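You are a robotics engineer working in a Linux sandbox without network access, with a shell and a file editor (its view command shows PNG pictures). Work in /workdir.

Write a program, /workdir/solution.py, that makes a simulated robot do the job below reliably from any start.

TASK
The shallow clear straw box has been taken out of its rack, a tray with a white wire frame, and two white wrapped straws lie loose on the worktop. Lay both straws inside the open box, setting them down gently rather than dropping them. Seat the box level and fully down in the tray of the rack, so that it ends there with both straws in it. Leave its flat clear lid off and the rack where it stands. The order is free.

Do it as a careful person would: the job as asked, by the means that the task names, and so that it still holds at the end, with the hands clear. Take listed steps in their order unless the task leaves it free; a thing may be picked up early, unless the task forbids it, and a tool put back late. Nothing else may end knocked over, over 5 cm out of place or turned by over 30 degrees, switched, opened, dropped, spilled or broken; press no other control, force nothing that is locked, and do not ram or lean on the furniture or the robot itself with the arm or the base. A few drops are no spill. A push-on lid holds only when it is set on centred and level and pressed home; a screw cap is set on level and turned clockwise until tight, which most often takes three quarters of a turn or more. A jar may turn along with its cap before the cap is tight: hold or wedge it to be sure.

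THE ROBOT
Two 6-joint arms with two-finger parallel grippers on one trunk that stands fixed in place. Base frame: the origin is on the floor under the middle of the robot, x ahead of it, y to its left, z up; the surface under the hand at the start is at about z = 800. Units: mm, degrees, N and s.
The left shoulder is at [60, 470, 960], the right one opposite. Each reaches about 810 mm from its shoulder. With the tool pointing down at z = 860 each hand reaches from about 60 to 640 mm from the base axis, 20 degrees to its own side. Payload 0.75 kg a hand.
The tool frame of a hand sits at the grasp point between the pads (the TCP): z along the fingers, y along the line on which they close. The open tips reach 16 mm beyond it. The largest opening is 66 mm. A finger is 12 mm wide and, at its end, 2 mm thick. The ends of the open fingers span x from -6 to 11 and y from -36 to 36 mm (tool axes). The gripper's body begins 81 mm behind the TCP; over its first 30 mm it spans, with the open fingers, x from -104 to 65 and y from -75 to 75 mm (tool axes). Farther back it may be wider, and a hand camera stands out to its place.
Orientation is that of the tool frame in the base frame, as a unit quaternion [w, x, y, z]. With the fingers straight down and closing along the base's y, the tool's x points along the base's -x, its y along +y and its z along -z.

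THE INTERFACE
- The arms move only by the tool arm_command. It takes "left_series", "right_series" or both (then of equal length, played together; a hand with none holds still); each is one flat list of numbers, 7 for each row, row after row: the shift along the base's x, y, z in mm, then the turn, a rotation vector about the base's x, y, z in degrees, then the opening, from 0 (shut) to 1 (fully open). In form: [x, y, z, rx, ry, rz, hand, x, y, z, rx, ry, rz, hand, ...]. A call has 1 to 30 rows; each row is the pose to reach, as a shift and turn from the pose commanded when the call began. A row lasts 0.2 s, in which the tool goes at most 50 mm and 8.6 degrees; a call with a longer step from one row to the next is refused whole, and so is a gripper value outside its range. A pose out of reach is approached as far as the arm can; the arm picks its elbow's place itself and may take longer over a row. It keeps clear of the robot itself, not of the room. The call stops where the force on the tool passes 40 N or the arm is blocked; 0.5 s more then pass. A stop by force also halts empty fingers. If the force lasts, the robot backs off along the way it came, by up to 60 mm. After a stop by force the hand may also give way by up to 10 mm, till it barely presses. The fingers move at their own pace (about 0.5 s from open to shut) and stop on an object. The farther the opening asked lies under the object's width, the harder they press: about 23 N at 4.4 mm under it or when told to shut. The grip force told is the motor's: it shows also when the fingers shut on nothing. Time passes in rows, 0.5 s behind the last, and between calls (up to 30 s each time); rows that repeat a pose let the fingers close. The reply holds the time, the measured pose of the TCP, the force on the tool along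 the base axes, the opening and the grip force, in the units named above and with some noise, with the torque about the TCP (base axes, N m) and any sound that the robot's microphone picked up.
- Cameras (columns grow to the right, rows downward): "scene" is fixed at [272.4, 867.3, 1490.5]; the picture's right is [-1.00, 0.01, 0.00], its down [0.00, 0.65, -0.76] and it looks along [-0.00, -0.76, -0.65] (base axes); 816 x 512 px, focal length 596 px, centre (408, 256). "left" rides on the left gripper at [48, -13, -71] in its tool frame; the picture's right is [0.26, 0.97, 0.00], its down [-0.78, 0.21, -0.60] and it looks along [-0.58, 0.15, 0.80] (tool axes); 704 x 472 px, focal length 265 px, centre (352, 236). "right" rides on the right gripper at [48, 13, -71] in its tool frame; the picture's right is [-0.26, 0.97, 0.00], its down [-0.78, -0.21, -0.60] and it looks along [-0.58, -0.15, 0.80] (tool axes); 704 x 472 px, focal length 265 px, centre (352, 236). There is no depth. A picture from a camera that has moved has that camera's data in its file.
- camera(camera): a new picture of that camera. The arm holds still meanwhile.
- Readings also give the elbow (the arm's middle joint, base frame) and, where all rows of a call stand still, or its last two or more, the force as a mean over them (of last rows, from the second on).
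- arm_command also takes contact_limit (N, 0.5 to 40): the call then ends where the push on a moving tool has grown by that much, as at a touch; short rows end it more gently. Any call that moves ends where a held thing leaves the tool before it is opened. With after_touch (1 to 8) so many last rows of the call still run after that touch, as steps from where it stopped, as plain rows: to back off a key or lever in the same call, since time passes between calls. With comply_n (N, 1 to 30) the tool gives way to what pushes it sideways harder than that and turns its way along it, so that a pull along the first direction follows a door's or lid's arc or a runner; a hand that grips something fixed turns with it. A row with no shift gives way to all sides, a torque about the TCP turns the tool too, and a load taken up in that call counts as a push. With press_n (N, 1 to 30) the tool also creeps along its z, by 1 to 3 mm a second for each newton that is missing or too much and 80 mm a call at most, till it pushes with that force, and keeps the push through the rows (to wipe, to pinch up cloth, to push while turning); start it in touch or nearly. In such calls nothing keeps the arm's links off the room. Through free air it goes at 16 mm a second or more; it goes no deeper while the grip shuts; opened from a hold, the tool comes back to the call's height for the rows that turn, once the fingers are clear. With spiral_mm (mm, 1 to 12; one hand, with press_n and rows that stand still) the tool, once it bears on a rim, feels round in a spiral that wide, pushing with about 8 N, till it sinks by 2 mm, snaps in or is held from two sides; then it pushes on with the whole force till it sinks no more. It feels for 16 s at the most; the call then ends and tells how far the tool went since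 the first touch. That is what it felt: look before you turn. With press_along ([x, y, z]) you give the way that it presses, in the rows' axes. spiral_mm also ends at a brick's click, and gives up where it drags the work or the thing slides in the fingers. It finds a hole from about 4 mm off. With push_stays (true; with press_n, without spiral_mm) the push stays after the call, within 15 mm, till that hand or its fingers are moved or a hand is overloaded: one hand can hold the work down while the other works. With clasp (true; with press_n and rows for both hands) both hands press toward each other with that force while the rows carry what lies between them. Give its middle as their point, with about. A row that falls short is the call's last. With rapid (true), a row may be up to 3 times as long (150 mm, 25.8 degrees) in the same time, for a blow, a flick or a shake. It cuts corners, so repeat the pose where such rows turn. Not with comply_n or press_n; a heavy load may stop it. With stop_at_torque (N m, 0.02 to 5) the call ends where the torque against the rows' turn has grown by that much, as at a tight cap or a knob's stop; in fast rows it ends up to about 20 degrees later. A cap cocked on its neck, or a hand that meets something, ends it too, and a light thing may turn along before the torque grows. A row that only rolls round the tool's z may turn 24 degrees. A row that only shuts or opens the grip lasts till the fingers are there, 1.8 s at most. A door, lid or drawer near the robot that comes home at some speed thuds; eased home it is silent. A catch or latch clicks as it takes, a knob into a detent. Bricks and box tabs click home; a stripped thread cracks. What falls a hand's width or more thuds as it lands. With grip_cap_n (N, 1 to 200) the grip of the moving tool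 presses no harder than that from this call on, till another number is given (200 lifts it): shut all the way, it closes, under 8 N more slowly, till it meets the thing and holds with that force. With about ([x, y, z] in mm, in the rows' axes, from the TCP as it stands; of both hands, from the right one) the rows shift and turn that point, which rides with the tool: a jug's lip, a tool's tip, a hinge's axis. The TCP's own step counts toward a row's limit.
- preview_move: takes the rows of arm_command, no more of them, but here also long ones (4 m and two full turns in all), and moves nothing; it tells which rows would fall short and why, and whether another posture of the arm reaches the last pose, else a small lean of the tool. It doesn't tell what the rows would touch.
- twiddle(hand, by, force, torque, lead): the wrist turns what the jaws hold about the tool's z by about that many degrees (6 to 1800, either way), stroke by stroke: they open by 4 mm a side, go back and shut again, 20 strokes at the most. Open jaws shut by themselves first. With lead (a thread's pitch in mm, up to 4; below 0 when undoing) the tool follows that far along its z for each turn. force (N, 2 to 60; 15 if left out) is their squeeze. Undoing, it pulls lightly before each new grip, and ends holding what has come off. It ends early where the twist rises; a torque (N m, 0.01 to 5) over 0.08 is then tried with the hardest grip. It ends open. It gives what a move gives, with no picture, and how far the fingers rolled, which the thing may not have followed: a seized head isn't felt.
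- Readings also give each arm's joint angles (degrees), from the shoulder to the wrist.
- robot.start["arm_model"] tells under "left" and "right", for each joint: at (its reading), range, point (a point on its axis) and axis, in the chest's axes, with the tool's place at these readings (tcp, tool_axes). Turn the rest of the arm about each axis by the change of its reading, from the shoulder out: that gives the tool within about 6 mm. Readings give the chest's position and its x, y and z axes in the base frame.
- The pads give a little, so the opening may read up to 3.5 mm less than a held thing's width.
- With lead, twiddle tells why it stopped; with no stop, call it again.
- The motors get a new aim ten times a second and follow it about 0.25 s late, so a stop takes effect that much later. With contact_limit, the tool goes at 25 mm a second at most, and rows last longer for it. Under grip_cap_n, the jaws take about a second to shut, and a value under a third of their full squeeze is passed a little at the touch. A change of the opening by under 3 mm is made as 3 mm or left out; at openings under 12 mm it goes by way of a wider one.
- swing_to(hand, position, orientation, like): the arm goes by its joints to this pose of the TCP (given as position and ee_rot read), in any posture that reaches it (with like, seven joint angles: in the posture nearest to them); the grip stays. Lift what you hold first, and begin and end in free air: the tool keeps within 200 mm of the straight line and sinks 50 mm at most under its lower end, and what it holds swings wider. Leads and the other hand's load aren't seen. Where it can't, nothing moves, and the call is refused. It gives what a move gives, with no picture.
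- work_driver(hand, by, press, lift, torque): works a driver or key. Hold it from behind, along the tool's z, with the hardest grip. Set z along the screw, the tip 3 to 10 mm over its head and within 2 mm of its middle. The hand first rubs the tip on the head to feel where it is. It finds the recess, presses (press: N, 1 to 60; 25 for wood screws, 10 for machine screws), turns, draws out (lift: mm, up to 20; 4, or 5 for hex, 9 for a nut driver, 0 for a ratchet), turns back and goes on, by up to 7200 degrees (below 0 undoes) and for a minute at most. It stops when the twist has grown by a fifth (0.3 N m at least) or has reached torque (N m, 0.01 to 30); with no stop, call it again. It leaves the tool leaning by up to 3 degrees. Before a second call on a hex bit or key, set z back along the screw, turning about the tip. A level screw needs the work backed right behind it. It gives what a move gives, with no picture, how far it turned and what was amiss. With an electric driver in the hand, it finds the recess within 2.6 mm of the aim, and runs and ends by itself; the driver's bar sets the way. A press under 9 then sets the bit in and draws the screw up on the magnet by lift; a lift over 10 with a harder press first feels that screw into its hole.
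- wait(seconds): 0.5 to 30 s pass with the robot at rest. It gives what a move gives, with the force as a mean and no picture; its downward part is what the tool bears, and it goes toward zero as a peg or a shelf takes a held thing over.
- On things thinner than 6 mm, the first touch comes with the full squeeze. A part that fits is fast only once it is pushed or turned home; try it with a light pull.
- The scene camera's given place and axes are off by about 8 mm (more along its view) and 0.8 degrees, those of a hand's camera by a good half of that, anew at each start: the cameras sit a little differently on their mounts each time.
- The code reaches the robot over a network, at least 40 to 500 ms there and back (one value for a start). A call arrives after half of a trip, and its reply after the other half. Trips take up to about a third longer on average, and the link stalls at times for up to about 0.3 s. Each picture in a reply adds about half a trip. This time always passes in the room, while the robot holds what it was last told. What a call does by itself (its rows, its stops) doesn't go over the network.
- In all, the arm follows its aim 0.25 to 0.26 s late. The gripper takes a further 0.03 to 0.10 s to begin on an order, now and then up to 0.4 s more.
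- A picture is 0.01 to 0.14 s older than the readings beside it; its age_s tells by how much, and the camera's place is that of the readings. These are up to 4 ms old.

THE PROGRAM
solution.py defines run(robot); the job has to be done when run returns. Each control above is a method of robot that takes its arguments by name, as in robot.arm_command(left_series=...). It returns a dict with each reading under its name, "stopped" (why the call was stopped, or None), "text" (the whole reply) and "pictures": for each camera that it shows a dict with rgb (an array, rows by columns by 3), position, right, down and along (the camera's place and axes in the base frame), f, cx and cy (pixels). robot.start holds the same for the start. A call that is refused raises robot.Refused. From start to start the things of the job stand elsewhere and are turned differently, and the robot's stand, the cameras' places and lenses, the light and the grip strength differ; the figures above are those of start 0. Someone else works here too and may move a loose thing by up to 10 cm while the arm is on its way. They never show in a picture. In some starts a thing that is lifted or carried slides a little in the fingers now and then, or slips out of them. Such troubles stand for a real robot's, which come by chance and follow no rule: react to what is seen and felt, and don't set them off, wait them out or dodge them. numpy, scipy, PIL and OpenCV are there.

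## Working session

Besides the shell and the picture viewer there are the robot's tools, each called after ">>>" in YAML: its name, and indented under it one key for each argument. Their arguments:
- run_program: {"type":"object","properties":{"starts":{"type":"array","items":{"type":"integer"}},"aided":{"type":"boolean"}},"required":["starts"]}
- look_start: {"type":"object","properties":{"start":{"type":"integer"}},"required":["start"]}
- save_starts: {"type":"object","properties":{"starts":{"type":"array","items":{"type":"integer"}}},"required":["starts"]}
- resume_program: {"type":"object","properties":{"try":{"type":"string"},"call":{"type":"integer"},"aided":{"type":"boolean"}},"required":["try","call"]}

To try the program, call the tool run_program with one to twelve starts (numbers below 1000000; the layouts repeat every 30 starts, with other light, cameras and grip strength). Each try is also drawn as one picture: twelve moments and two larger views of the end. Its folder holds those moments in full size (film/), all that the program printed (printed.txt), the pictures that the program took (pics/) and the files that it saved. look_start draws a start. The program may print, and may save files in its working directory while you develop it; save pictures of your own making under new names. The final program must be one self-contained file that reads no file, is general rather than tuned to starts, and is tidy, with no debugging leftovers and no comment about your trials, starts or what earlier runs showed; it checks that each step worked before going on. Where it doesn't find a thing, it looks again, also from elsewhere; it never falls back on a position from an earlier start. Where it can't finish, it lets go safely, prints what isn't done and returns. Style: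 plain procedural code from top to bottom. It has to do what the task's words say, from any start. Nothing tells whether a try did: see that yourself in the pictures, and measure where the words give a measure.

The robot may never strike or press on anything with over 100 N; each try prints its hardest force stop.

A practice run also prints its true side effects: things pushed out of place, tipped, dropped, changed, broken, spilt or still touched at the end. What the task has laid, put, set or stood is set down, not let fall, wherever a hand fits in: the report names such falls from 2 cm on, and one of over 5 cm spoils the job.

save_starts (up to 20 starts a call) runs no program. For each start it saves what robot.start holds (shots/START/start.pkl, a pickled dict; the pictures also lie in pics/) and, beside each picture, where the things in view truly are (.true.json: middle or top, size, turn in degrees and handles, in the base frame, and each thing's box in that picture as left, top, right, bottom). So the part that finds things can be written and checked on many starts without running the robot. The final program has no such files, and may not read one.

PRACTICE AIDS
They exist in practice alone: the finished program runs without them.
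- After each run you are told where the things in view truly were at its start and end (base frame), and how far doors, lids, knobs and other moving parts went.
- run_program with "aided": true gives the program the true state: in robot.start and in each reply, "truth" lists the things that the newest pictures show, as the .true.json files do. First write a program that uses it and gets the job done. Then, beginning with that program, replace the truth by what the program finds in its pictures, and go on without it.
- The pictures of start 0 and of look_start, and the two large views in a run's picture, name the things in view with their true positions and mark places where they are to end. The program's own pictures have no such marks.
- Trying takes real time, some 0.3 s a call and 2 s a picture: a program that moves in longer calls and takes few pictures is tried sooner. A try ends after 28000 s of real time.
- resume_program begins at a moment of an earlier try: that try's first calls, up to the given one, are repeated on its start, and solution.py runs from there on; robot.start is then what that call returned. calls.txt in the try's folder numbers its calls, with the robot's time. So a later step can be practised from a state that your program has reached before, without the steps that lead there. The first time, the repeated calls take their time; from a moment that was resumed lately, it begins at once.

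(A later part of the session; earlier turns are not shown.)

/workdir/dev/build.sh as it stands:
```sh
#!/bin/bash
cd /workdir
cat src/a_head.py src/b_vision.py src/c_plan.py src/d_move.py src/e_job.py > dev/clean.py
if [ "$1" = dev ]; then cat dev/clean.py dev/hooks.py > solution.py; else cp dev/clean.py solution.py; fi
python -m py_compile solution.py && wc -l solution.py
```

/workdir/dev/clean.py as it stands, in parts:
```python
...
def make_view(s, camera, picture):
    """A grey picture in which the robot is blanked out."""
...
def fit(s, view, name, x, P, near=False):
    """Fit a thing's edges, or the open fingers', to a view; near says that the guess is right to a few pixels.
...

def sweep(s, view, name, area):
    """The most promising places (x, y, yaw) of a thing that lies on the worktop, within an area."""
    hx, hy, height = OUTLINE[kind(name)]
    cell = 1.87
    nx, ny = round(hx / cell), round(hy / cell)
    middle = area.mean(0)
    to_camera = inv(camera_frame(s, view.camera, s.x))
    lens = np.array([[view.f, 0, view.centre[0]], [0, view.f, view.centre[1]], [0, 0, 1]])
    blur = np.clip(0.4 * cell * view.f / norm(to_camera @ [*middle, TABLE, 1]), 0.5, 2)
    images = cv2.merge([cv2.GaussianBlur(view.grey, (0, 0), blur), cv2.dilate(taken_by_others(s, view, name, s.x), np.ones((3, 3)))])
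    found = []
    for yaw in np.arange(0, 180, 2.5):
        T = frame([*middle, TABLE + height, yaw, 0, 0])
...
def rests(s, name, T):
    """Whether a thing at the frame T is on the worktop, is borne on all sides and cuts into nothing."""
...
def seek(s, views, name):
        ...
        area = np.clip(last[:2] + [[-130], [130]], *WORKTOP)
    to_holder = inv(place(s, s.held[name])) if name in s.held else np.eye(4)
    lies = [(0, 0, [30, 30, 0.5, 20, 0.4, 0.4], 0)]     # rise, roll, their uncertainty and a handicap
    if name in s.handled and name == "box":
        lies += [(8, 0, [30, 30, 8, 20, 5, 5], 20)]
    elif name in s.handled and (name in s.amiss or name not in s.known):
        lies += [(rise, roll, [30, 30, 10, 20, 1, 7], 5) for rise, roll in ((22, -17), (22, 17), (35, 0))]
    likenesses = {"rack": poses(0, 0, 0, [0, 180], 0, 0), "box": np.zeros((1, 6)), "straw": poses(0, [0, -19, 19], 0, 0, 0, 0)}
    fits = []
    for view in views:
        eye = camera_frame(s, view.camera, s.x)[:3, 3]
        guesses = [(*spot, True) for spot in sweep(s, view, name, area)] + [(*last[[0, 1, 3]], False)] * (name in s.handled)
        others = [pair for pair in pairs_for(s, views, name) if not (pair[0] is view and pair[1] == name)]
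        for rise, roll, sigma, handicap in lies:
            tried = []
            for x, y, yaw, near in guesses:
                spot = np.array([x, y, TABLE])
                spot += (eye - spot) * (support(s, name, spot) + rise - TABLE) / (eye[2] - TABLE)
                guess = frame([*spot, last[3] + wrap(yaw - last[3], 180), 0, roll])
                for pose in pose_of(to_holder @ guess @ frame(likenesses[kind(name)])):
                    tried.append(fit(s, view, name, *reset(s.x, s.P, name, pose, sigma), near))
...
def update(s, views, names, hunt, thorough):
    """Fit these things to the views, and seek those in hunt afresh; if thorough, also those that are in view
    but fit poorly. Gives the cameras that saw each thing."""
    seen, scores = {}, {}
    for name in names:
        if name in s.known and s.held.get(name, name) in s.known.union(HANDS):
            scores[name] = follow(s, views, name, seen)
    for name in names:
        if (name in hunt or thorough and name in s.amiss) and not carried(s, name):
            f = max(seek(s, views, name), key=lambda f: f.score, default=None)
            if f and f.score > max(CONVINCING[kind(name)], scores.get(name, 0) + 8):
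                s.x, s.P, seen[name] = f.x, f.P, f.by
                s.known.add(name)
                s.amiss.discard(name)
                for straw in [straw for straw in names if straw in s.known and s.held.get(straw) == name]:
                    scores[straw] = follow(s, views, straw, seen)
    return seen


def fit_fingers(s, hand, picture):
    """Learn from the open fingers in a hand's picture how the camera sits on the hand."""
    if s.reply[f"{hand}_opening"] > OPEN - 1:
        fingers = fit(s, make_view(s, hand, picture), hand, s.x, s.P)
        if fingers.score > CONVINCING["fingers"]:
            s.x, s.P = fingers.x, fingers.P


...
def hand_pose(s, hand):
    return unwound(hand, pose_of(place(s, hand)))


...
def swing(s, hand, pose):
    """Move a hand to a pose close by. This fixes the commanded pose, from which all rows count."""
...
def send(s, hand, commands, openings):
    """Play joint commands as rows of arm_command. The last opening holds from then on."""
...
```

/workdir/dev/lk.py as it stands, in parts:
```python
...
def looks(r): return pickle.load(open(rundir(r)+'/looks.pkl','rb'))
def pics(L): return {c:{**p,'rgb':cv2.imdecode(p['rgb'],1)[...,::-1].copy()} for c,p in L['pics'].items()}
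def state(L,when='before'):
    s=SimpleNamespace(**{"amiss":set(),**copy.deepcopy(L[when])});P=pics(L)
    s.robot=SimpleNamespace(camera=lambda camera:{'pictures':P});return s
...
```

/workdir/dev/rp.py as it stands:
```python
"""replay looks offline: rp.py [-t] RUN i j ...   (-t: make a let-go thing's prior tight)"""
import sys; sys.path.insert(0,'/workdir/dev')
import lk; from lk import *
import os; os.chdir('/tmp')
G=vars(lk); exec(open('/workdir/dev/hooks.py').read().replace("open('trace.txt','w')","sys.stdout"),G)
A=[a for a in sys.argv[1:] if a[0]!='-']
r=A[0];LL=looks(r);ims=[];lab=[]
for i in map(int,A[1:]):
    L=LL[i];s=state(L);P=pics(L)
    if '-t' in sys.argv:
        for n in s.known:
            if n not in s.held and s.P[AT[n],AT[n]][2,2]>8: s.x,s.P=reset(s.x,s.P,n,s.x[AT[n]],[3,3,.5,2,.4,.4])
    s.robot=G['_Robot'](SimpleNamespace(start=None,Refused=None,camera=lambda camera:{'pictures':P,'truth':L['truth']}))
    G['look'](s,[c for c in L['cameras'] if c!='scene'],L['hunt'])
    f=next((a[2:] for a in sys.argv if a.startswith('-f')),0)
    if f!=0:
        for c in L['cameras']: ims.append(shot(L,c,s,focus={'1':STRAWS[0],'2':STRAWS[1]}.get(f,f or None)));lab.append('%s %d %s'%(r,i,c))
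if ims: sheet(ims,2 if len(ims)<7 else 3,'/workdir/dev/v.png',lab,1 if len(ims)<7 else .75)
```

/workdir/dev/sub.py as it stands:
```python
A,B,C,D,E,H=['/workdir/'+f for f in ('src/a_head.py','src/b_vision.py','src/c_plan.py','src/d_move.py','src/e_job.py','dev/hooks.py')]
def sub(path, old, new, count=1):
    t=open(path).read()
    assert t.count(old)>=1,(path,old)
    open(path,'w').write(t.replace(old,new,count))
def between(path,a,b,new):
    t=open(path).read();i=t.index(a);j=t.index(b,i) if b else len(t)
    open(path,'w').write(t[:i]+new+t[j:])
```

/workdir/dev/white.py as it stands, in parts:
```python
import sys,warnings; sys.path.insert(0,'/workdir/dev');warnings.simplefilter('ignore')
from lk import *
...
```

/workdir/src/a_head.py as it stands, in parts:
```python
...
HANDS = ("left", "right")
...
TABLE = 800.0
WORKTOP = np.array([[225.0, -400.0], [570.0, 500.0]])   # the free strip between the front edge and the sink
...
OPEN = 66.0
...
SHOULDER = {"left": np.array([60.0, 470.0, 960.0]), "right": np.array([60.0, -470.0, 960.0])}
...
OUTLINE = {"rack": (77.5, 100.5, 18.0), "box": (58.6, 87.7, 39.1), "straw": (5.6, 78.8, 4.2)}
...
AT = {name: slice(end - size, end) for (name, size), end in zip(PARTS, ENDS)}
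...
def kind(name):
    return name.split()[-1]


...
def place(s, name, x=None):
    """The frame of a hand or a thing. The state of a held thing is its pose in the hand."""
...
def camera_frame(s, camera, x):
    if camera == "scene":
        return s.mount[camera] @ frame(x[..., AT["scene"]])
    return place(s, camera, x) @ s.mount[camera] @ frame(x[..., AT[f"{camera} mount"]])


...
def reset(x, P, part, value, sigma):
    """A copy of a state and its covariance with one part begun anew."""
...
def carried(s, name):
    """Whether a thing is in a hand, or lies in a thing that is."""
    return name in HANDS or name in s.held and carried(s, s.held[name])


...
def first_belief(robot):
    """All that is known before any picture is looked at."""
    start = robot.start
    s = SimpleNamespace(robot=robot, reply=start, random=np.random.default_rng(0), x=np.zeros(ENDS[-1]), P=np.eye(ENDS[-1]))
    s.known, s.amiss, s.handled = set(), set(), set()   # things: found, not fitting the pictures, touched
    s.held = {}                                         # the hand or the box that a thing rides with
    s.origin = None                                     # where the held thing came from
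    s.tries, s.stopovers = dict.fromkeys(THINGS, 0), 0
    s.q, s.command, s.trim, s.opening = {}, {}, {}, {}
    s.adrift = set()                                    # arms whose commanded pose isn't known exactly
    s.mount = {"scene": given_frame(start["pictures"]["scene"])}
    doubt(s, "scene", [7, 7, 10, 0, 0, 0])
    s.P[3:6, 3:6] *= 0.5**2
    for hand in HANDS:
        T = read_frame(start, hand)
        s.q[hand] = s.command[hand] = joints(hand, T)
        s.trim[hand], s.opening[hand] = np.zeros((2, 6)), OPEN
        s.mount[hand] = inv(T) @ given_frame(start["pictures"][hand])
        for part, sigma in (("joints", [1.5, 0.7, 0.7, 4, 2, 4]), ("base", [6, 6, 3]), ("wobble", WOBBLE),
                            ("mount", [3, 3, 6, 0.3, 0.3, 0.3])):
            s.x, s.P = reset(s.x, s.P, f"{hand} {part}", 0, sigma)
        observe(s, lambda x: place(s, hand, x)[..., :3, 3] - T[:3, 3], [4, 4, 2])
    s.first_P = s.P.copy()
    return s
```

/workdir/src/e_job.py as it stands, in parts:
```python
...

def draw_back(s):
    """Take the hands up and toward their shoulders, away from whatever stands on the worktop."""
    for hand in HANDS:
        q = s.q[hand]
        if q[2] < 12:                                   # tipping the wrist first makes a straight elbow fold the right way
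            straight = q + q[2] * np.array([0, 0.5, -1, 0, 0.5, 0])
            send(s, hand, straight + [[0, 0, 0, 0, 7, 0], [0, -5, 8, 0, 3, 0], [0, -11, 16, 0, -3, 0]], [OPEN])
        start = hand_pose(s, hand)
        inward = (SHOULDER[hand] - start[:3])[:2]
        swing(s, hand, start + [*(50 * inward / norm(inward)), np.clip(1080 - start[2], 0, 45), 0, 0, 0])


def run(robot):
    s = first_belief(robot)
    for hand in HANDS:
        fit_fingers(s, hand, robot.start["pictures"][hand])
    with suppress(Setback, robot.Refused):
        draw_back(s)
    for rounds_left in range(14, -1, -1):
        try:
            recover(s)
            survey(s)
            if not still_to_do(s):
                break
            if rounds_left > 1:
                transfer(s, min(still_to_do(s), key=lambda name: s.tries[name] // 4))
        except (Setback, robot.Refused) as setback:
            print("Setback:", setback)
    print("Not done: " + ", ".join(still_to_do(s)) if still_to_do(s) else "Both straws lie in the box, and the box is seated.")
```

```bash
cd /workdir && cat > /tmp/ed.py <<'EOF'
import sys; sys.path.insert(0,'/workdir/dev')
from sub import *
between(E,'def draw_back(s):','    for rounds_left','''def draw_back(s, hand):
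    """Take a hand up and toward its shoulder, away from whatever stands on the worktop."""
    q = s.q[hand]
    if q[2] < 12:                                       # tipping the wrist first makes a straight elbow fold the right way
        straight = q + q[2] * np.array([0, 0.5, -1, 0, 0.5, 0])
        send(s, hand, straight + [[0, 0, 0, 0, 7, 0], [0, -5, 8, 0, 3, 0], [0, -11, 16, 0, -3, 0]], [OPEN])
    start = hand_pose(s, hand)
    inward = (SHOULDER[hand] - start[:3])[:2]
    swing(s, hand, start + [*(50 * inward / norm(inward)), np.clip(1080 - start[2], 0, 45), 0, 0, 0])


def run(robot):
    s = first_belief(robot)
    for hand in HANDS:
        fit_fingers(s, hand, robot.start["pictures"][hand])
        with suppress(Setback, robot.Refused):
            draw_back(s, hand)
''')
sub(A,'s.adrift = set()                                    # arms','s.adrift = set(HANDS)                               # arms')
EOF
python /tmp/ed.py && dev/build.sh dev
```

```text
1422 solution.py
```

>>> run_program:
  starts: [9,10,11,13,14,16,17,18]
  aided: true

```text
start 9: the program ran to its end; ended at 678 s after 285 calls; force stops 0; side effects: none; picture: runs/068_start9/film.png
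truly, at the start (base frame, mm): wrapped straw middle [259.0, 136.0, 803.0], turned 162.0 degrees; clear straw box middle [443.0, 60.0, 820.0], turned 98.0 degrees; wrapped straw middle [371.0, 264.0, 803.0], turned -97.0 degrees; cup rack top [385.0, -136.0, 804.0], turned -100.0 degrees; cup rack middle [406.0, -140.0, 904.0], turned -100.0 degrees; bottle cap middle [616.0, 441.0, 917.0], turned -30.0 degrees; bottle cap middle [671.0, 399.0, 954.0], turned -20.0 degrees
truly, at the end (base frame, mm): wrapped straw middle [390.0, -124.0, 811.0], turned -122.0 degrees; clear straw box middle [386.0, -138.0, 824.0], turned -102.0 degrees; wrapped straw middle [384.0, -150.0, 811.0], turned 59.0 degrees; cup rack top [385.0, -136.0, 804.0], turned -100.0 degrees; straw box lid middle [330.0, -550.0, 802.0], turned -90.0 degrees; cup rack middle [406.0, -140.0, 904.0], turned -100.0 degrees; bottle cap middle [616.0, 441.0, 917.0], turned -30.0 degrees; glove box middle [450.0, 650.0, 821.0], turned -90.0 degrees
truly, parts that move: top left unit drawer slides from 0 (shut) to 273 (open) mm: 0 at the start, 0 to 0 on the way, 0 at the end; turntable tray turns from 0 (shut) to 360 (open) degrees: -0 at the start, -0 to -0 on the way, -0 at the end; left sink cupboard door turns from 0 (shut) to 108 (open) degrees: 0 at the start, 0 to 0 on the way, 0 at the end; right sink cupboard door turns from 0 (shut) to 108 (open) degrees: 0 at the start, 0 to 0 on the way, 0 at the end
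Both straws lie in the box, and the box is seated.

start 10: the program ran to its end; ended at 672 s after 296 calls; force stops 0; side effects: none; picture: runs/068_start10/film.png
truly, at the start (base frame, mm): wrapped straw middle [464.0, 200.0, 803.0], turned 93.0 degrees; clear straw box middle [381.0, 19.0, 820.0], turned 91.0 degrees; wrapped straw middle [400.0, 170.0, 803.0], turned -90.0 degrees; cup rack top [402.0, -165.0, 804.0], turned -93.0 degrees; cup rack middle [424.0, -166.0, 904.0], turned -93.0 degrees; bottle cap middle [616.0, 391.0, 917.0], turned -30.0 degrees; bottle cap middle [671.0, 349.0, 954.0], turned -20.0 degrees; sesame oil bottle middle [616.0, 391.0, 870.0], turned -30.0 degrees; bottle cap middle [663.0, 406.0, 930.0], turned -50.0 degrees; vinegar bottle middle [671.0, 349.0, 880.0], turned -20.0 degrees; chilli oil bottle middle [663.0, 406.0, 877.0], turned -50.0 degrees; jar lid middle [638.0, 478.0, 902.0], turned -90.0 degrees; bottle cap middle [731.0, 363.0, 981.0], turned 2.0 degrees; bottle cap middle [711.0, 431.0, 1035.0], turned -10.0 degrees; pepper jar middle [638.0, 478.0, 863.0], turned -90.0 degrees; soy sauce bottle middle [711.0, 431.0, 930.0], turned -10.0 degrees
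truly, at the end (base frame, mm): wrapped straw middle [402.0, -148.0, 811.0], turned 69.0 degrees; clear straw box middle [401.0, -167.0, 824.0], turned 88.0 degrees; wrapped straw middle [401.0, -181.0, 811.0], turned -112.0 degrees; cup rack top [402.0, -165.0, 804.0], turned -93.0 degrees; straw box lid middle [330.0, -600.0, 802.0], turned -90.0 degrees; cup rack middle [424.0, -166.0, 904.0], turned -93.0 degrees; glove box middle [450.0, 600.0, 821.0], turned -90.0 degrees; bottle cap middle [616.0, 391.0, 917.0], turned -30.0 degrees; sesame oil bottle middle [616.0, 391.0, 870.0], turned -30.0 degrees
truly, parts that move: turntable tray turns from 0 (shut) to 360 (open) degrees: -0 at the start, -0 to -0 on the way, -0 at the end; left sink cupboard door turns from 0 (shut) to 108 (open) degrees: 0 at the start, 0 to 0 on the way, 0 at the end; top left unit drawer slides from 0 (shut) to 273 (open) mm: 0 at the start, 0 to 0 on the way, 0 at the end; right sink cupboard door turns from 0 (shut) to 108 (open) degrees: 0 at the start, 0 to 0 on the way, 0 at the end
Setback: the first straw is not between the fingers
Both straws lie in the box, and the box is seated.

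start 11: the program ran to its end; ended at 1532 s after 409 calls; force stops 0; side effects: none; picture: runs/068_start11/film.png
truly, at the start (base frame, mm): wrapped straw middle [316.0, 134.0, 803.0], turned 85.0 degrees; clear straw box middle [377.0, 24.0, 820.0], turned 104.0 degrees; wrapped straw middle [384.0, 248.0, 803.0], turned 173.0 degrees; cup rack top [412.0, -165.0, 804.0], turned -89.0 degrees; cup rack middle [434.0, -165.0, 904.0], turned -89.0 degrees; bottle cap middle [616.0, 441.0, 917.0], turned -30.0 degrees; bottle cap middle [671.0, 399.0, 954.0], turned -20.0 degrees; sesame oil bottle middle [616.0, 441.0, 870.0], turned -30.0 degrees; bottle cap middle [663.0, 456.0, 930.0], turned -50.0 degrees; vinegar bottle middle [671.0, 399.0, 880.0], turned -20.0 degrees; chilli oil bottle middle [663.0, 456.0, 877.0], turned -50.0 degrees; bottle cap middle [731.0, 413.0, 981.0], turned 2.0 degrees; jar lid middle [638.0, 528.0, 902.0], turned -90.0 degrees
truly, at the end (base frame, mm): wrapped straw middle [316.0, 134.0, 803.0], turned 85.0 degrees; clear straw box middle [377.0, 24.0, 820.0], turned 104.0 degrees; wrapped straw middle [384.0, 248.0, 803.0], turned 173.0 degrees; cup rack top [412.0, -165.0, 804.0], turned -89.0 degrees; straw box lid middle [330.0, -550.0, 802.0], turned -90.0 degrees; cup rack middle [434.0, -165.0, 904.0], turned -89.0 degrees; glove box middle [450.0, 650.0, 821.0], turned -90.0 degrees; bottle cap middle [616.0, 441.0, 917.0], turned -30.0 degrees
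truly, parts that move: top left unit drawer slides from 0 (shut) to 273 (open) mm: 0 at the start, 0 to 0 on the way, 0 at the end; turntable tray turns from 0 (shut) to 360 (open) degrees: -0 at the start, -0 to -0 on the way, -0 at the end
Setback: not found: rack
Setback: not found: rack
Setback: not found: rack
Setback: not found: rack
Setback: not found: rack
Setback: not found: rack
Setback: not found: rack
Setback: not found: rack
Setback: not found: rack
Setback: not found: rack
Setback: not found: rack
Setback: not found: rack
Setback: not found: rack
Not done: first straw, second straw, box

start 13: the program ran to its end; ended at 593 s after 278 calls; force stops 0; side effects: none; picture: runs/068_start13/film.png
truly, at the start (base frame, mm): wrapped straw middle [299.0, 230.0, 803.0], turned 122.0 degrees; clear straw box middle [436.0, 64.0, 820.0], turned -90.0 degrees; wrapped straw middle [455.0, 300.0, 803.0], turned -114.0 degrees; cup rack top [430.0, -145.0, 804.0], turned -84.0 degrees; cup rack middle [452.0, -143.0, 904.0], turned -84.0 degrees; bottle cap middle [616.0, 441.0, 917.0], turned -30.0 degrees; bottle cap middle [671.0, 399.0, 954.0], turned -20.0 degrees; sesame oil bottle middle [616.0, 441.0, 870.0], turned -30.0 degrees; bottle cap middle [663.0, 456.0, 930.0], turned -50.0 degrees; vinegar bottle middle [671.0, 399.0, 880.0], turned -20.0 degrees
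truly, at the end (base frame, mm): wrapped straw middle [427.0, -137.0, 811.0], turned 116.0 degrees; clear straw box middle [429.0, -151.0, 824.0], turned -84.0 degrees; wrapped straw middle [429.0, -166.0, 811.0], turned -64.0 degrees; cup rack top [430.0, -145.0, 804.0], turned -84.0 degrees; straw box lid middle [330.0, -550.0, 802.0], turned -90.0 degrees; cup rack middle [452.0, -143.0, 904.0], turned -84.0 degrees; bottle cap middle [616.0, 441.0, 917.0], turned -30.0 degrees; glove box middle [450.0, 650.0, 821.0], turned -90.0 degrees
truly, parts that move: top left unit drawer slides from 0 (shut) to 273 (open) mm: 0 at the start, 0 to 0 on the way, 0 at the end; left sink cupboard door turns from 0 (shut) to 108 (open) degrees: 0 at the start, 0 to 0 on the way, 0 at the end; turntable tray turns from 0 (shut) to 360 (open) degrees: -0 at the start, -0 to -0 on the way, -0 at the end; right sink cupboard door turns from 0 (shut) to 108 (open) degrees: 0 at the start, 0 to 0 on the way, 0 at the end
Both straws lie in the box, and the box is seated.

start 14: the program ran to its end; ended at 416 s after 202 calls; force stops 0; side effects: none; picture: runs/068_start14/film.png
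truly, at the start (base frame, mm): wrapped straw middle [414.0, 156.0, 803.0], turned -83.0 degrees; clear straw box middle [294.0, 37.0, 820.0], turned 70.0 degrees; wrapped straw middle [392.0, 351.0, 803.0], turned -96.0 degrees; cup rack top [446.0, -154.0, 804.0], turned -93.0 degrees; cup rack middle [468.0, -155.0, 904.0], turned -93.0 degrees; bottle cap middle [616.0, 441.0, 917.0], turned -30.0 degrees
truly, at the end (base frame, mm): wrapped straw middle [445.0, -170.0, 811.0], turned -113.0 degrees; clear straw box middle [447.0, -156.0, 824.0], turned 87.0 degrees; wrapped straw middle [445.0, -144.0, 811.0], turned -111.0 degrees; cup rack top [446.0, -154.0, 804.0], turned -93.0 degrees; straw box lid middle [330.0, -550.0, 802.0], turned -90.0 degrees; cup rack middle [468.0, -155.0, 904.0], turned -93.0 degrees; bottle cap middle [616.0, 441.0, 917.0], turned -30.0 degrees; glove box middle [450.0, 650.0, 821.0], turned -90.0 degrees
truly, parts that move: top left unit drawer slides from 0 (shut) to 273 (open) mm: 0 at the start, 0 to 0 on the way, 0 at the end; turntable tray turns from 0 (shut) to 360 (open) degrees: -0 at the start, -0 to -0 on the way, -0 at the end; left sink cupboard door turns from 0 (shut) to 108 (open) degrees: 0 at the start, 0 to 0 on the way, 0 at the end
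Both straws lie in the box, and the box is seated.

start 16: the program ran to its end; ended at 565 s after 223 calls; force stops 0; side effects: none; picture: runs/068_start16/film.png
truly, at the start (base frame, mm): wrapped straw middle [396.0, 267.0, 803.0], turned 105.0 degrees; clear straw box middle [368.0, 22.0, 820.0], turned 81.0 degrees; wrapped straw middle [389.0, 200.0, 803.0], turned -95.0 degrees; cup rack top [321.0, -206.0, 804.0], turned 100.0 degrees; cup rack middle [300.0, -210.0, 904.0], turned 100.0 degrees; bottle cap middle [671.0, 399.0, 954.0], turned -20.0 degrees
truly, at the end (base frame, mm): wrapped straw middle [316.0, -189.0, 811.0], turned -100.0 degrees; clear straw box middle [319.0, -204.0, 824.0], turned -80.0 degrees; wrapped straw middle [322.0, -215.0, 811.0], turned 79.0 degrees; cup rack top [321.0, -206.0, 804.0], turned 100.0 degrees; cup rack middle [300.0, -210.0, 904.0], turned 100.0 degrees; straw box lid middle [330.0, -550.0, 802.0], turned -90.0 degrees; bottle cap middle [616.0, 441.0, 917.0], turned -30.0 degrees; glove box middle [450.0, 650.0, 821.0], turned -90.0 degrees
truly, parts that move: top left unit drawer slides from 0 (shut) to 273 (open) mm: 0 at the start, 0 to 0 on the way, 0 at the end; turntable tray turns from 0 (shut) to 360 (open) degrees: -0 at the start, -0 to -0 on the way, -0 at the end; left sink cupboard door turns from 0 (shut) to 108 (open) degrees: 0 at the start, 0 to 0 on the way, 0 at the end
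Setback: the second straw is no longer where it was
Both straws lie in the box, and the box is seated.

start 17: the program ran to its end; ended at 392 s after 187 calls; force stops 0; side effects: none; picture: runs/068_start17/film.png
truly, at the start (base frame, mm): wrapped straw middle [448.0, 250.0, 803.0], turned 20.0 degrees; clear straw box middle [447.0, 50.0, 820.0], turned 98.0 degrees; wrapped straw middle [309.0, 256.0, 803.0], turned -59.0 degrees; cup rack top [378.0, -124.0, 804.0], turned 92.0 degrees; cup rack middle [356.0, -125.0, 904.0], turned 92.0 degrees; bottle cap middle [616.0, 441.0, 917.0], turned -30.0 degrees; bottle cap middle [671.0, 399.0, 954.0], turned -20.0 degrees; bottle cap middle [663.0, 456.0, 930.0], turned -50.0 degrees; sesame oil bottle middle [616.0, 441.0, 870.0], turned -30.0 degrees; bottle cap middle [711.0, 481.0, 1035.0], turned -10.0 degrees; vinegar bottle middle [671.0, 399.0, 880.0], turned -20.0 degrees; bottle cap middle [731.0, 413.0, 981.0], turned 2.0 degrees; jar lid middle [638.0, 528.0, 902.0], turned -90.0 degrees; chilli oil bottle middle [663.0, 456.0, 877.0], turned -50.0 degrees; pepper jar middle [638.0, 528.0, 863.0], turned -90.0 degrees; soy sauce bottle middle [711.0, 481.0, 930.0], turned -10.0 degrees
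truly, at the end (base frame, mm): wrapped straw middle [377.0, -137.0, 811.0], turned 113.0 degrees; clear straw box middle [378.0, -124.0, 824.0], turned 92.0 degrees; wrapped straw middle [378.0, -110.0, 811.0], turned -68.0 degrees; cup rack top [378.0, -124.0, 804.0], turned 92.0 degrees; straw box lid middle [330.0, -550.0, 802.0], turned -90.0 degrees; cup rack middle [356.0, -125.0, 904.0], turned 92.0 degrees; bottle cap middle [616.0, 441.0, 917.0], turned -30.0 degrees; glove box middle [450.0, 650.0, 821.0], turned -90.0 degrees; sesame oil bottle middle [616.0, 441.0, 870.0], turned -30.0 degrees
truly, parts that move: turntable tray turns from 0 (shut) to 360 (open) degrees: -0 at the start, -0 to -0 on the way, -0 at the end; left sink cupboard door turns from 0 (shut) to 108 (open) degrees: 0 at the start, 0 to 0 on the way, 0 at the end; tap lever turns from 0 (shut) to 28 (open) degrees: 0 at the start, 0 to 0 on the way, 0 at the end; strainer bail turns from 0 (shut) to 180 (open) degrees: -0 at the start, -0 to -0 on the way, -0 at the end
Both straws lie in the box, and the box is seated.

start 18: the program ran to its end; ended at 442 s after 201 calls; force stops 0; side effects: none; picture: runs/068_start18/film.png
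truly, at the start (base frame, mm): wrapped straw middle [421.0, 180.0, 803.0], turned -130.0 degrees; clear straw box middle [396.0, 50.0, 820.0], turned 90.0 degrees; wrapped straw middle [488.0, 303.0, 803.0], turned -56.0 degrees; cup rack top [349.0, -148.0, 804.0], turned -163.0 degrees; cup rack middle [355.0, -169.0, 904.0], turned -163.0 degrees; bottle cap middle [666.0, 491.0, 917.0], turned -30.0 degrees; bottle cap middle [721.0, 449.0, 954.0], turned -20.0 degrees
truly, at the end (base frame, mm): wrapped straw middle [336.0, -151.0, 811.0], turned -143.0 degrees; clear straw box middle [347.0, -149.0, 824.0], turned 17.0 degrees; wrapped straw middle [361.0, -145.0, 811.0], turned -144.0 degrees; cup rack top [349.0, -148.0, 804.0], turned -163.0 degrees; straw box lid middle [380.0, -500.0, 802.0], turned -90.0 degrees; cup rack middle [355.0, -169.0, 904.0], turned -163.0 degrees
truly, parts that move: turntable tray turns from 0 (shut) to 360 (open) degrees: -0 at the start, -0 to -0 on the way, -0 at the end; left sink cupboard door turns from 0 (shut) to 108 (open) degrees: 0 at the start, 0 to 0 on the way, 0 at the end; right sink cupboard door turns from 0 (shut) to 108 (open) degrees: 0 at the start, 0 to 0 on the way, 0 at the end
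Both straws lie in the box, and the box is seated.
```

```bash
cd /workdir && export OMP_NUM_THREADS=1 OPENBLAS_NUM_THREADS=1 && head -70 runs/068_start11/trace.txt | cut -c1-190; python dev/lk.py 68s11:0,1
```

```text
#1 move l [ 299.1  277.5 1080.    -0.1    0.5    0.3] err [ 4.  -3.  -2.2  0.1 -0.   0. ] F [10.0, -7.5, 4.1] op 65.9 0.0 t 1.1
#2 move r [ 315.9 -118.4 1069.9    0.1    0.3   -0.7] err [ 2.8  4.1 -6.3 -0.   0.2 -0.3] F [11.7, 15.3, 4.5] op 65.9 0.0 t 2.3
#3 move l [ 230.  400. 1090.  -55.  -15.    0.] err [-0.   0.9 -0.3  0.2  0.1 -0. ] F [0.1, -2.6, -0.7] op 65.9 0.0 t 6.1
#4 move r [ 230. -400. 1090.   55.  -15.    0.] err [ 0.1 -1.2 -0.7 -0.1 -0.1  0.1] F [2.3, -0.7, 0.9] op 65.9 0.0 t 10.7
   register right [-0.9 -5.1 -3.   4.5  1.6 -4.2] 
#7 LOOK 0 ['scene', 'left', 'right'] hunt ['rack', 'box', 'first straw', 'second straw'] 24.8s
     rack   unknown [34 26 23] | [52 37 31]
     box    slr [ 415.7 -200.5  800.1  -88.3   -0.5    0. ]  [73 48 24] | t187/1.0 [192 87 63] ERR [  38.7 -224.3    0.1  -12.3    0. ]
     first  s-r [389.5 158.8 800.   -5.8   0.1   0.4]  [15] | [31 31 27] ERR [  5.5 -89.2  -0.    1.2   0. ]
     second -l- [352.3 330.5 799.9 -23.9   0.    0. ]  [15] | [31 8 -6] ERR [-31.7  82.5  -0.1 -16.9   0. ]
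#8 move r [ 409.5 -282.7 1040.7   21.3    6.2    0. ] err [ 0.4 -0.   0.6  0.1 -0.1 -0. ] F [6.7, 3.0, 4.3] op 65.9 0.0 t 40.8
#10 LOOK 1 ['scene', 'right'] hunt ['rack'] 13.5s
     rack   unknown [50 35 27] | [51 48 23]
     box    s-r [ 416.8 -199.1  800.   -88.6   -0.5    0.1]  t90/1.0 | t178/1.0 ERR [  39.7 -223.    -0.   -12.6    0. ]
     first  s-- [328.4 103.8 800.  -95.3   0.   -0.2]  t6/1.0 | t4/1.0 [22 15 2] ERR [ 12.4 -30.2  -0.   -0.3   0. ]
     second --- [353.7 331.2 799.9 -24.    0.    0. ]  t-16/1.0 | t-24/1.0 [15 1] ERR [-30.3  83.2  -0.1 -17.    0. ]
#11 move r [ 230. -400. 1090.   55.  -15.    0.] err [ 0.9  0.5  0.4 -0.3  0.   0.1] F [2.5, 3.0, 0.5] op 65.9 0.0 t 58.2
#12 move l [ 379.9  110.7 1040.2 -134.3    7.3    0. ] err [-0.   0.3  0.6  0.1  0.1  0.1] F [3.3, -2.9, 2.1] op 65.9 0.0 t 63.2
   register left [  7.1 -10.6  -0.2  11.1 -13.3   2.5] ANEW
#14 LOOK 2 ['scene', 'left'] hunt ['rack'] 6.0s
     rack   unknown [50 43 19] | [53 52 13]
     box    sl- [ 413.9 -190.4  800.   -88.3   -0.6    0.2]  t87/1.0 | t138/1.0 ERR [  36.9 -214.2   -0.   -12.3    0. ]
     first  sl- [324.  112.4 800.  -94.5   0.1  -0.3]  t30/1.0 | t73/1.0 ERR [  8.1 -21.6  -0.    0.5   0. ]
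     second --- [353.7 335.6 799.9 -24.4   0.    0. ]  t-4/0.4 | t-4/0.4 ERR [-30.3  87.6  -0.1 -17.4   0. ]
#15 move l [ 230.  400. 1090.  -55.  -15.    0.] err [-2.7 -1.3 -0.8 -0.3  0.2  0.2] F [-1.9, 0.2, -3.3] op 65.9 0.0 t 74.6
#16 move l [ 344.4  265.5 1035.7  -51.7    3.1    0. ] err [ 2.1 -0.5  0.1 -0.  -0.1 -0.2] F [7.6, -6.2, 5.6] op 65.9 0.0 t 78.2
   register left [ 0.3 -3.9 -1.9 -1.2  1.3  0.4] 
#18 LOOK 3 ['scene', 'left'] hunt ['rack'] 9.1s
     rack   unknown [50 32] | [43 29 2]
     box    sl- [ 414.1 -186.2  799.9  -88.8   -0.4    0.3]  t90/1.0 | t115/1.0 ERR [  37.  -210.1   -0.1  -12.8    0. ]
     first  sl- [324.2 114.7 799.9 -94.7   0.1  -0.4]  t29/1.0 | t52/1.0 ERR [  8.3 -19.3  -0.1   0.3   0. ]
     second sl- [393.7 230.6 799.9  -7.6   0.   -0.1]  t-4/0.5 | t-39/1.0 [59] ERR [  9.7 -17.4  -0.1  -0.6   0. ]
#19 move l [ 230.  400. 1090.  -55.  -15.    0.] err [ 0.5  1.   0.3  0.2 -0.4 -0.4] F [2.8, -2.8, 2.9] op 65.9 0.1 t 91.7
#20 move r [ 366.4 -237.  1038.3   25.     5.8    0. ] err [-0.7  0.4 -0.4 -0.   0.   0.1] F [2.1, 1.5, -0.2] op 65.9 0.1 t 95.6
   register right [ 0.3 -1.6  3.2 -0.1 -0.  -0.3] 
#22 LOOK 4 ['scene', 'right'] hunt ['rack'] 9.8s
     rack   unknown [46 38 36] | [51 39 32]
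     box    s-r [ 413.5 -186.1  799.8  -88.6   -0.4    0.3]  t86/1.0 | t135/1.0 ERR [  36.4 -210.    -0.2  -12.6    0. ]
     first  s-- [323.9 115.1 799.9 -94.8   0.2  -0.4]  t32/1.0 | t32/1.0 ERR [  7.9 -18.9  -0.1   0.2   0. ]
     second --- [393.2 231.1 799.9  -7.6   0.   -0.1]  t22/1.0 | t22/1.0 [8 6] ERR [  9.2 -16.9  -0.1  -0.6   0. ]
#23 move r [ 230. -400. 1090.   55.  -15.    0.] err [ 0.1  1.8 -0.2  0.   0.3  0.2] F [2.2, 1.6, 1.1] op 65.9 0.1 t 110.0
#24 move l [ 253.3  412.3 1054.5  -83.3    5.5    0. ] err [ 0.5 -0.4  1.8 -0.2  0.   0.1] F [1.4, -1.3, 2.1] op 65.9 0.0 t 113.0
   register left [ 1.7  2.2 -5.2 -0.6 -0.9 -0.4] 
#26 LOOK 5 ['scene', 'left'] hunt ['rack'] 5.5s
     rack   unknown [49 35] | [66 51 16]
     box    sl- [ 410.5 -187.4  799.5  -88.3   -0.1    0.3]  t88/1.0 | t145/1.0 ERR [  33.4 -211.3   -0.5  -12.3    0. ]
     first  sl- [319.8 112.4 800.1 -95.2   0.   -0.2]  t33/1.0 | t75/1.0 ERR [  3.8 -21.6   0.1  -0.2   0. ]
     second sl- [388.5 228.2 800.2  -7.2   0.1  -0.2]  t25/1.0 | t71/1.0 ERR [  4.5 -19.8   0.2  -0.2   0. ]
#27 move l [ 230.  400. 1090.  -55.  -15.    0.] err [ 1.  -0.9  0.3  0.2  0.1 -0. ] F [3.0, 2.1, -1.0] op 65.9 0.1 t 122.3
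#28 move l [ 436.8  222.  1036.1    1.5    4.2    0. ] err [ 0.8  0.7 -0.8  0.1  0.4  0.1] F [-3.2, 0.8, -3.0] op 65.9 0.0 t 126.7
#30 LOOK 6 ['scene', 'left'] hunt ['rack'] 5.6s
     rack   unknown [46 37 26] | [41 33 23]
     box    s-- [ 410.5 -187.8  799.4  -88.2   -0.1    0.3]  t88/1.0 | t89/1.0 ERR [  33.4 -211.8   -0.6  -12.2    0. ]
     first  s-- [320.2 112.4 800.2 -95.3   0.1  -0.1]  t28/1.0 | t31/1.0 ERR [  4.2 -21.6   0.2  -0.3   0. ]
     second sl- [389.6 228.6 800.   -7.4   0.2  -0.5]  t24/1.0 | t64/1.0 ERR [  5.6 -19.4  -0.   -0.4   0. ]
#31 move l [ 230.  400. 1090.  -55.  -15.    0.] err [-0.4 -0.3 -0.3 -0.1  0.1 -0.1] F [-3.3, 0.9, -7.7] op 65.9 0.0 t 137.5
#34 LOOK 7 ['scene', 'left', 'right'] hunt ['rack', 'box', 'first straw', 'second straw'] 14.8s
     rack   unknown [49 34] | [41 37 26]
     box    slr [ 409.  -187.6  799.1  -88.4    0.     0.2]  t88/1.0 | t229/1.0 [213 107 99] ERR [  31.9 -211.6   -0.9  -12.4    0. ]
     first  sl- [319.5 111.7 800.4 -95.4   0.1  -0.1]  t29/1.0 | t49/1.0 [43] ERR [  3.5 -22.3   0.4  -0.4   0. ]
     second sl- [388.7 227.7 800.2  -7.4   0.2  -0.6]  t26/1.0 | t73/1.0 [65 51 -12] ERR [  4.7 -20.2   0.2  -0.4   0. ]
#35 move r [ 361.8 -235.4 1038.1   19.2    0.4    0. ] err [ 0.3  0.  -0.2 -0.2  0.3  0.2] F [9.1, 5.8, 5.4] op 65.9 0.1 t 157.3
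   register right [ 0.5 -3.9 -0.7 -0.   0.5 -0.3] 
#37 LOOK 8 ['scene', 'right'] hunt ['rack'] 9.9s
     rack   unknown [39 36] | [49 40 16]
     box    s-r [ 407.9 -187.1  799.   -88.2    0.     0.2]  t88/1.0 | t140/1.0 ERR [  30.8 -211.1   -1.   -12.2    0. ]
     first  s-- [318.4 112.6 800.4 -95.4   0.1  -0.2]  t27/1.0 | t32/1.0 ERR [  2.4 -21.4   0.4  -0.4   0. ]
     second --- [387.5 228.6 800.2  -7.4   0.2  -0.6]  t25/1.0 | t25/1.0 [17 16 15] ERR [  3.5 -19.4   0.2  -0.4   0. ]
#38 move r [ 230. -400. 1090.   55.  -15.    0.] err [-2.6  1.5 -0.5  0.3 -0.   0. ] F [-1.3, 1.8, -4.4] op 65.9 0.2 t 171.8
#39 move l [ 348.1  114.7 1041.2   17.6    7.3    0. ] err [ 3.5  1.7  1.6  0.  -0.1  0.1] F [-2.4, 2.6, -2.1] op 65.9 0.0 t 176.6
```

View /workdir/dev/v.png

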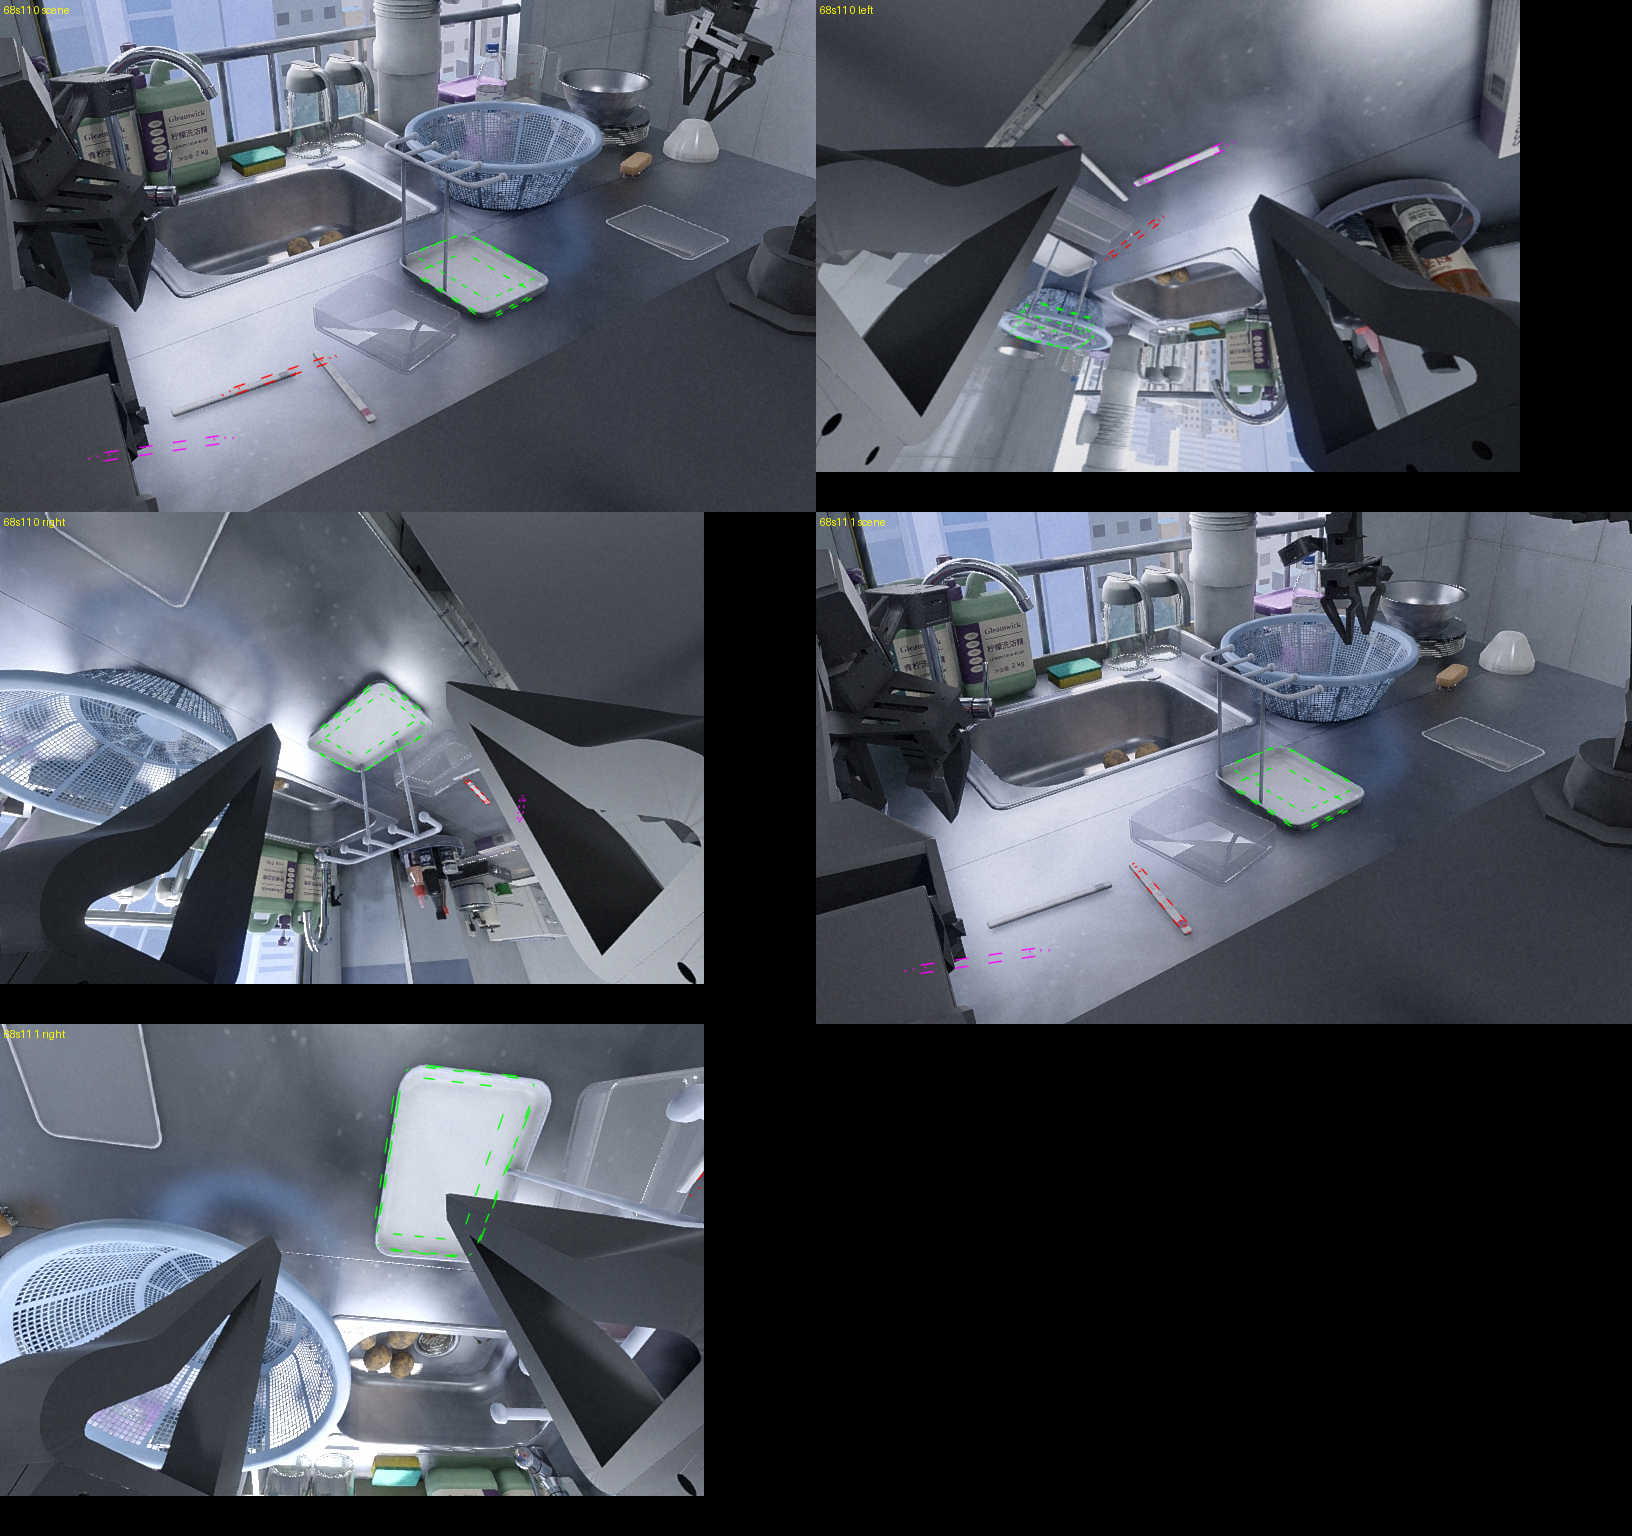

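```bash
cd /workdir && export OMP_NUM_THREADS=1 OPENBLAS_NUM_THREADS=1 && cat dev/st3.py | head -40; cat > /tmp/t.py <<'EOF'
import sys; sys.path.insert(0,'/workdir/dev')
from lk import *
L=looks('68s11')[0];s=state(L);P=pics(L)
v=make_view(s,'scene',P['scene'])
print(P['scene']['position'],v.f,v.grain)
sp=sweep(s,v,'rack',WORKTOP);print(np.array(sp))
for x,y,yaw in sp+[(412,-165,91)]:
  for near in (True,False):
    out=[]
    for t in (0,180):
        f=fit(s,v,'rack',*reset(s.x,s.P,'rack',[x,y,TABLE,yaw+t,0,0],[30,30,.5,20,.4,.4]),near)
        out.append((round(f.score),f.x[AT['rack']][[0,1,3]].round().tolist(),rests(s,'rack',place(s,'rack',f.x))))
    print(round(x),round(y),yaw,near,out)
EOF
python /tmp/t.py
```

```text
import sys; sys.path.insert(0,'/workdir/dev')
import lk,json; from lk import *
import os; os.chdir('/tmp')
G=vars(lk); exec(open('/workdir/dev/hooks.py').read().replace("open('trace.txt','w')","open('/dev/null','w')"),G)
for n in map(int,sys.argv[1:]):
    st=pickle.load(open('/workdir/shots/%d/start.pkl'%n,'rb'))
    truth=sum([(lambda j:j if isinstance(j,list) else j.get('things',[]))(json.load(open(f))) for f in glob.glob('/workdir/shots/%d/pics/*scene*.true.json'%n)],[])
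    r=G['_Robot'](SimpleNamespace(start=st,Refused=None,camera=lambda camera:{'pictures':st['pictures'],'truth':truth}))
    s=first_belief(r)
    for h in HANDS: fit_fingers(s,h,st['pictures'][h])
    t=time.time();seen=G['look'](s,HANDS,THINGS);out=[]
    for k in THINGS:
        e=G['_true'](k,truth,pose_of(place(s,k))) if k in s.known else None
        out.append('%s %s%s'%(k[0],''.join(G['_T']['fits'].get(k,[])),'' if k not in s.known else ' ?' if e is None else ' e%.0f/%.1f'%(norm(e[:3]),abs(e[3]))))
    print(n,'%.0fs'%(time.time()-t),' | '.join(out),flush=True)
[-300.5  485.9 1395.5] 703.4 2.7155304
[[ 452.3   -5.6    2.5]
 [ 451.   246.1  177.5]
 [ 275.9   40.6    0. ]
 [ 451.9  266.6  177.5]
 [ 405.  -172.5    0. ]
 [ 299.9  215.2   87.5]]
452 -6 2.5 True [(10, [440.0, -3.0, 1.0], np.True_), (14, [447.0, -19.0, 182.0], np.True_)]
452 -6 2.5 False [(27, [493.0, -30.0, 0.0], np.True_), (16, [501.0, -36.0, 178.0], np.True_)]
451 246 177.5 True [(5, [451.0, 246.0, 178.0], np.True_), (4, [451.0, 246.0, 358.0], np.True_)]
451 246 177.5 False [(-2, [451.0, 246.0, 178.0], np.True_), (12, [505.0, 273.0, 359.0], np.True_)]
276 41 0.0 True [(19, [270.0, 46.0, -1.0], np.True_), (23, [301.0, 15.0, 179.0], np.True_)]
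276 41 0.0 False [(26, [273.0, 47.0, -2.0], np.True_), (30, [265.0, 31.0, 181.0], np.True_)]
452 267 177.5 True [(-3, [452.0, 267.0, 178.0], np.True_), (14, [484.0, 270.0, 359.0], np.True_)]
452 267 177.5 False [(-3, [452.0, 267.0, 178.0], np.True_), (14, [485.0, 265.0, 361.0], np.True_)]
405 -173 0.0 True [(27, [445.0, -217.0, 0.0], np.True_), (35, [411.0, -184.0, 181.0], np.True_)]
405 -173 0.0 False [(33, [400.0, -140.0, 1.0], np.True_), (28, [443.0, -212.0, 181.0], np.True_)]
300 215 87.5 True [(0, [300.0, 215.0, 88.0], np.True_), (-13, [300.0, 215.0, 268.0], np.True_)]
300 215 87.5 False [(8, [300.0, 215.0, 88.0], np.True_), (0, [300.0, 215.0, 268.0], np.True_)]
412 -165 91 True [(80, [445.0, -202.0, 91.0], np.True_), (125, [442.0, -197.0, 270.0], np.True_)]
412 -165 91 False [(73, [445.0, -202.0, 90.0], np.True_), (125, [442.0, -197.0, 270.0], np.True_)]
```

```bash
cd /workdir && export OMP_NUM_THREADS=1 OPENBLAS_NUM_THREADS=1 && cat > /tmp/ed.py <<'EOF'
import sys; sys.path.insert(0,'/workdir/dev')
from sub import *
sub(B,'''def sweep(s, view, name, area):
    """The most promising places (x, y, yaw) of a thing that lies on the worktop, within an area."""
    hx, hy, height = OUTLINE[kind(name)]
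    cell = 1.87
''','''def sweep(s, view, name, area, scale):
    """The most promising places (x, y, yaw) in an area of the worktop for a thing that looks scale times its size."""
    hx, hy, height = OUTLINE[kind(name)] * np.array([scale, scale, 1])
    cell = 1.87 * scale
''')
sub(B,'''    fits = []
    for view in views:
        eye = camera_frame(s, view.camera, s.x)[:3, 3]
        guesses = [(*spot, True) for spot in sweep(s, view, name, area)] + [(*last[[0, 1, 3]], False)] * (name in s.handled)
''','''    scales = (1,) if s.known else (1, 0.94, 1.06)       # before the first find, the cameras' errors change all sizes
    fits = []
    for view in views:
        eye = camera_frame(s, view.camera, s.x)[:3, 3]
        guesses = [(*spot, True) for scale in scales for spot in sweep(s, view, name, area, scale)]
        guesses += [(*last[[0, 1, 3]], False)] * (name in s.handled)
''')
sub(B,'''    but fit poorly. Gives the cameras that saw each thing."""''','''    but fit poorly. The rack has to be found first, or its tray might pass for the box.
    Gives the cameras that saw each thing."""''')
sub(B,'''        if (name in hunt or thorough and name in s.amiss) and not carried(s, name):
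''','''        if (name in hunt or thorough and name in s.amiss) and not carried(s, name) and "rack" in s.known | {name}:
''')
EOF
python /tmp/ed.py && python dev/rp.py 68s11 0
```

```text
   register left [ 2.6 -4.9  3.1  4.2 -2.6 -2.9] 
   register right [  9.2 -14.9   3.    2.1   0.8  -0.5] 
#3 LOOK 0 ['scene', 'left', 'right'] hunt ['rack', 'box', 'first straw', 'second straw'] 25.3s
     rack   slr [ 425.5 -180.8  800.2  -90.1    0.4   -0.5]  [125] | t368/1.0 [361 197 -9] ERR [ 13.5 -15.8   0.2  -1.1   0. ]
     box    unknown [13] | [21 -1 -2]
     first  sl- [317.  139.1 799.3  85.6  -0.   -0.7]  [22 13 13] | t58/1.0 [47 26 -29] ERR [ 1.   5.1 -0.7  0.6  0. ]
     second sl- [384.3 255.8 800.3  -5.2   0.    0.1]  [12 11] | [42 38 -26] ERR [0.3 7.8 0.3 1.8 0. ]
```

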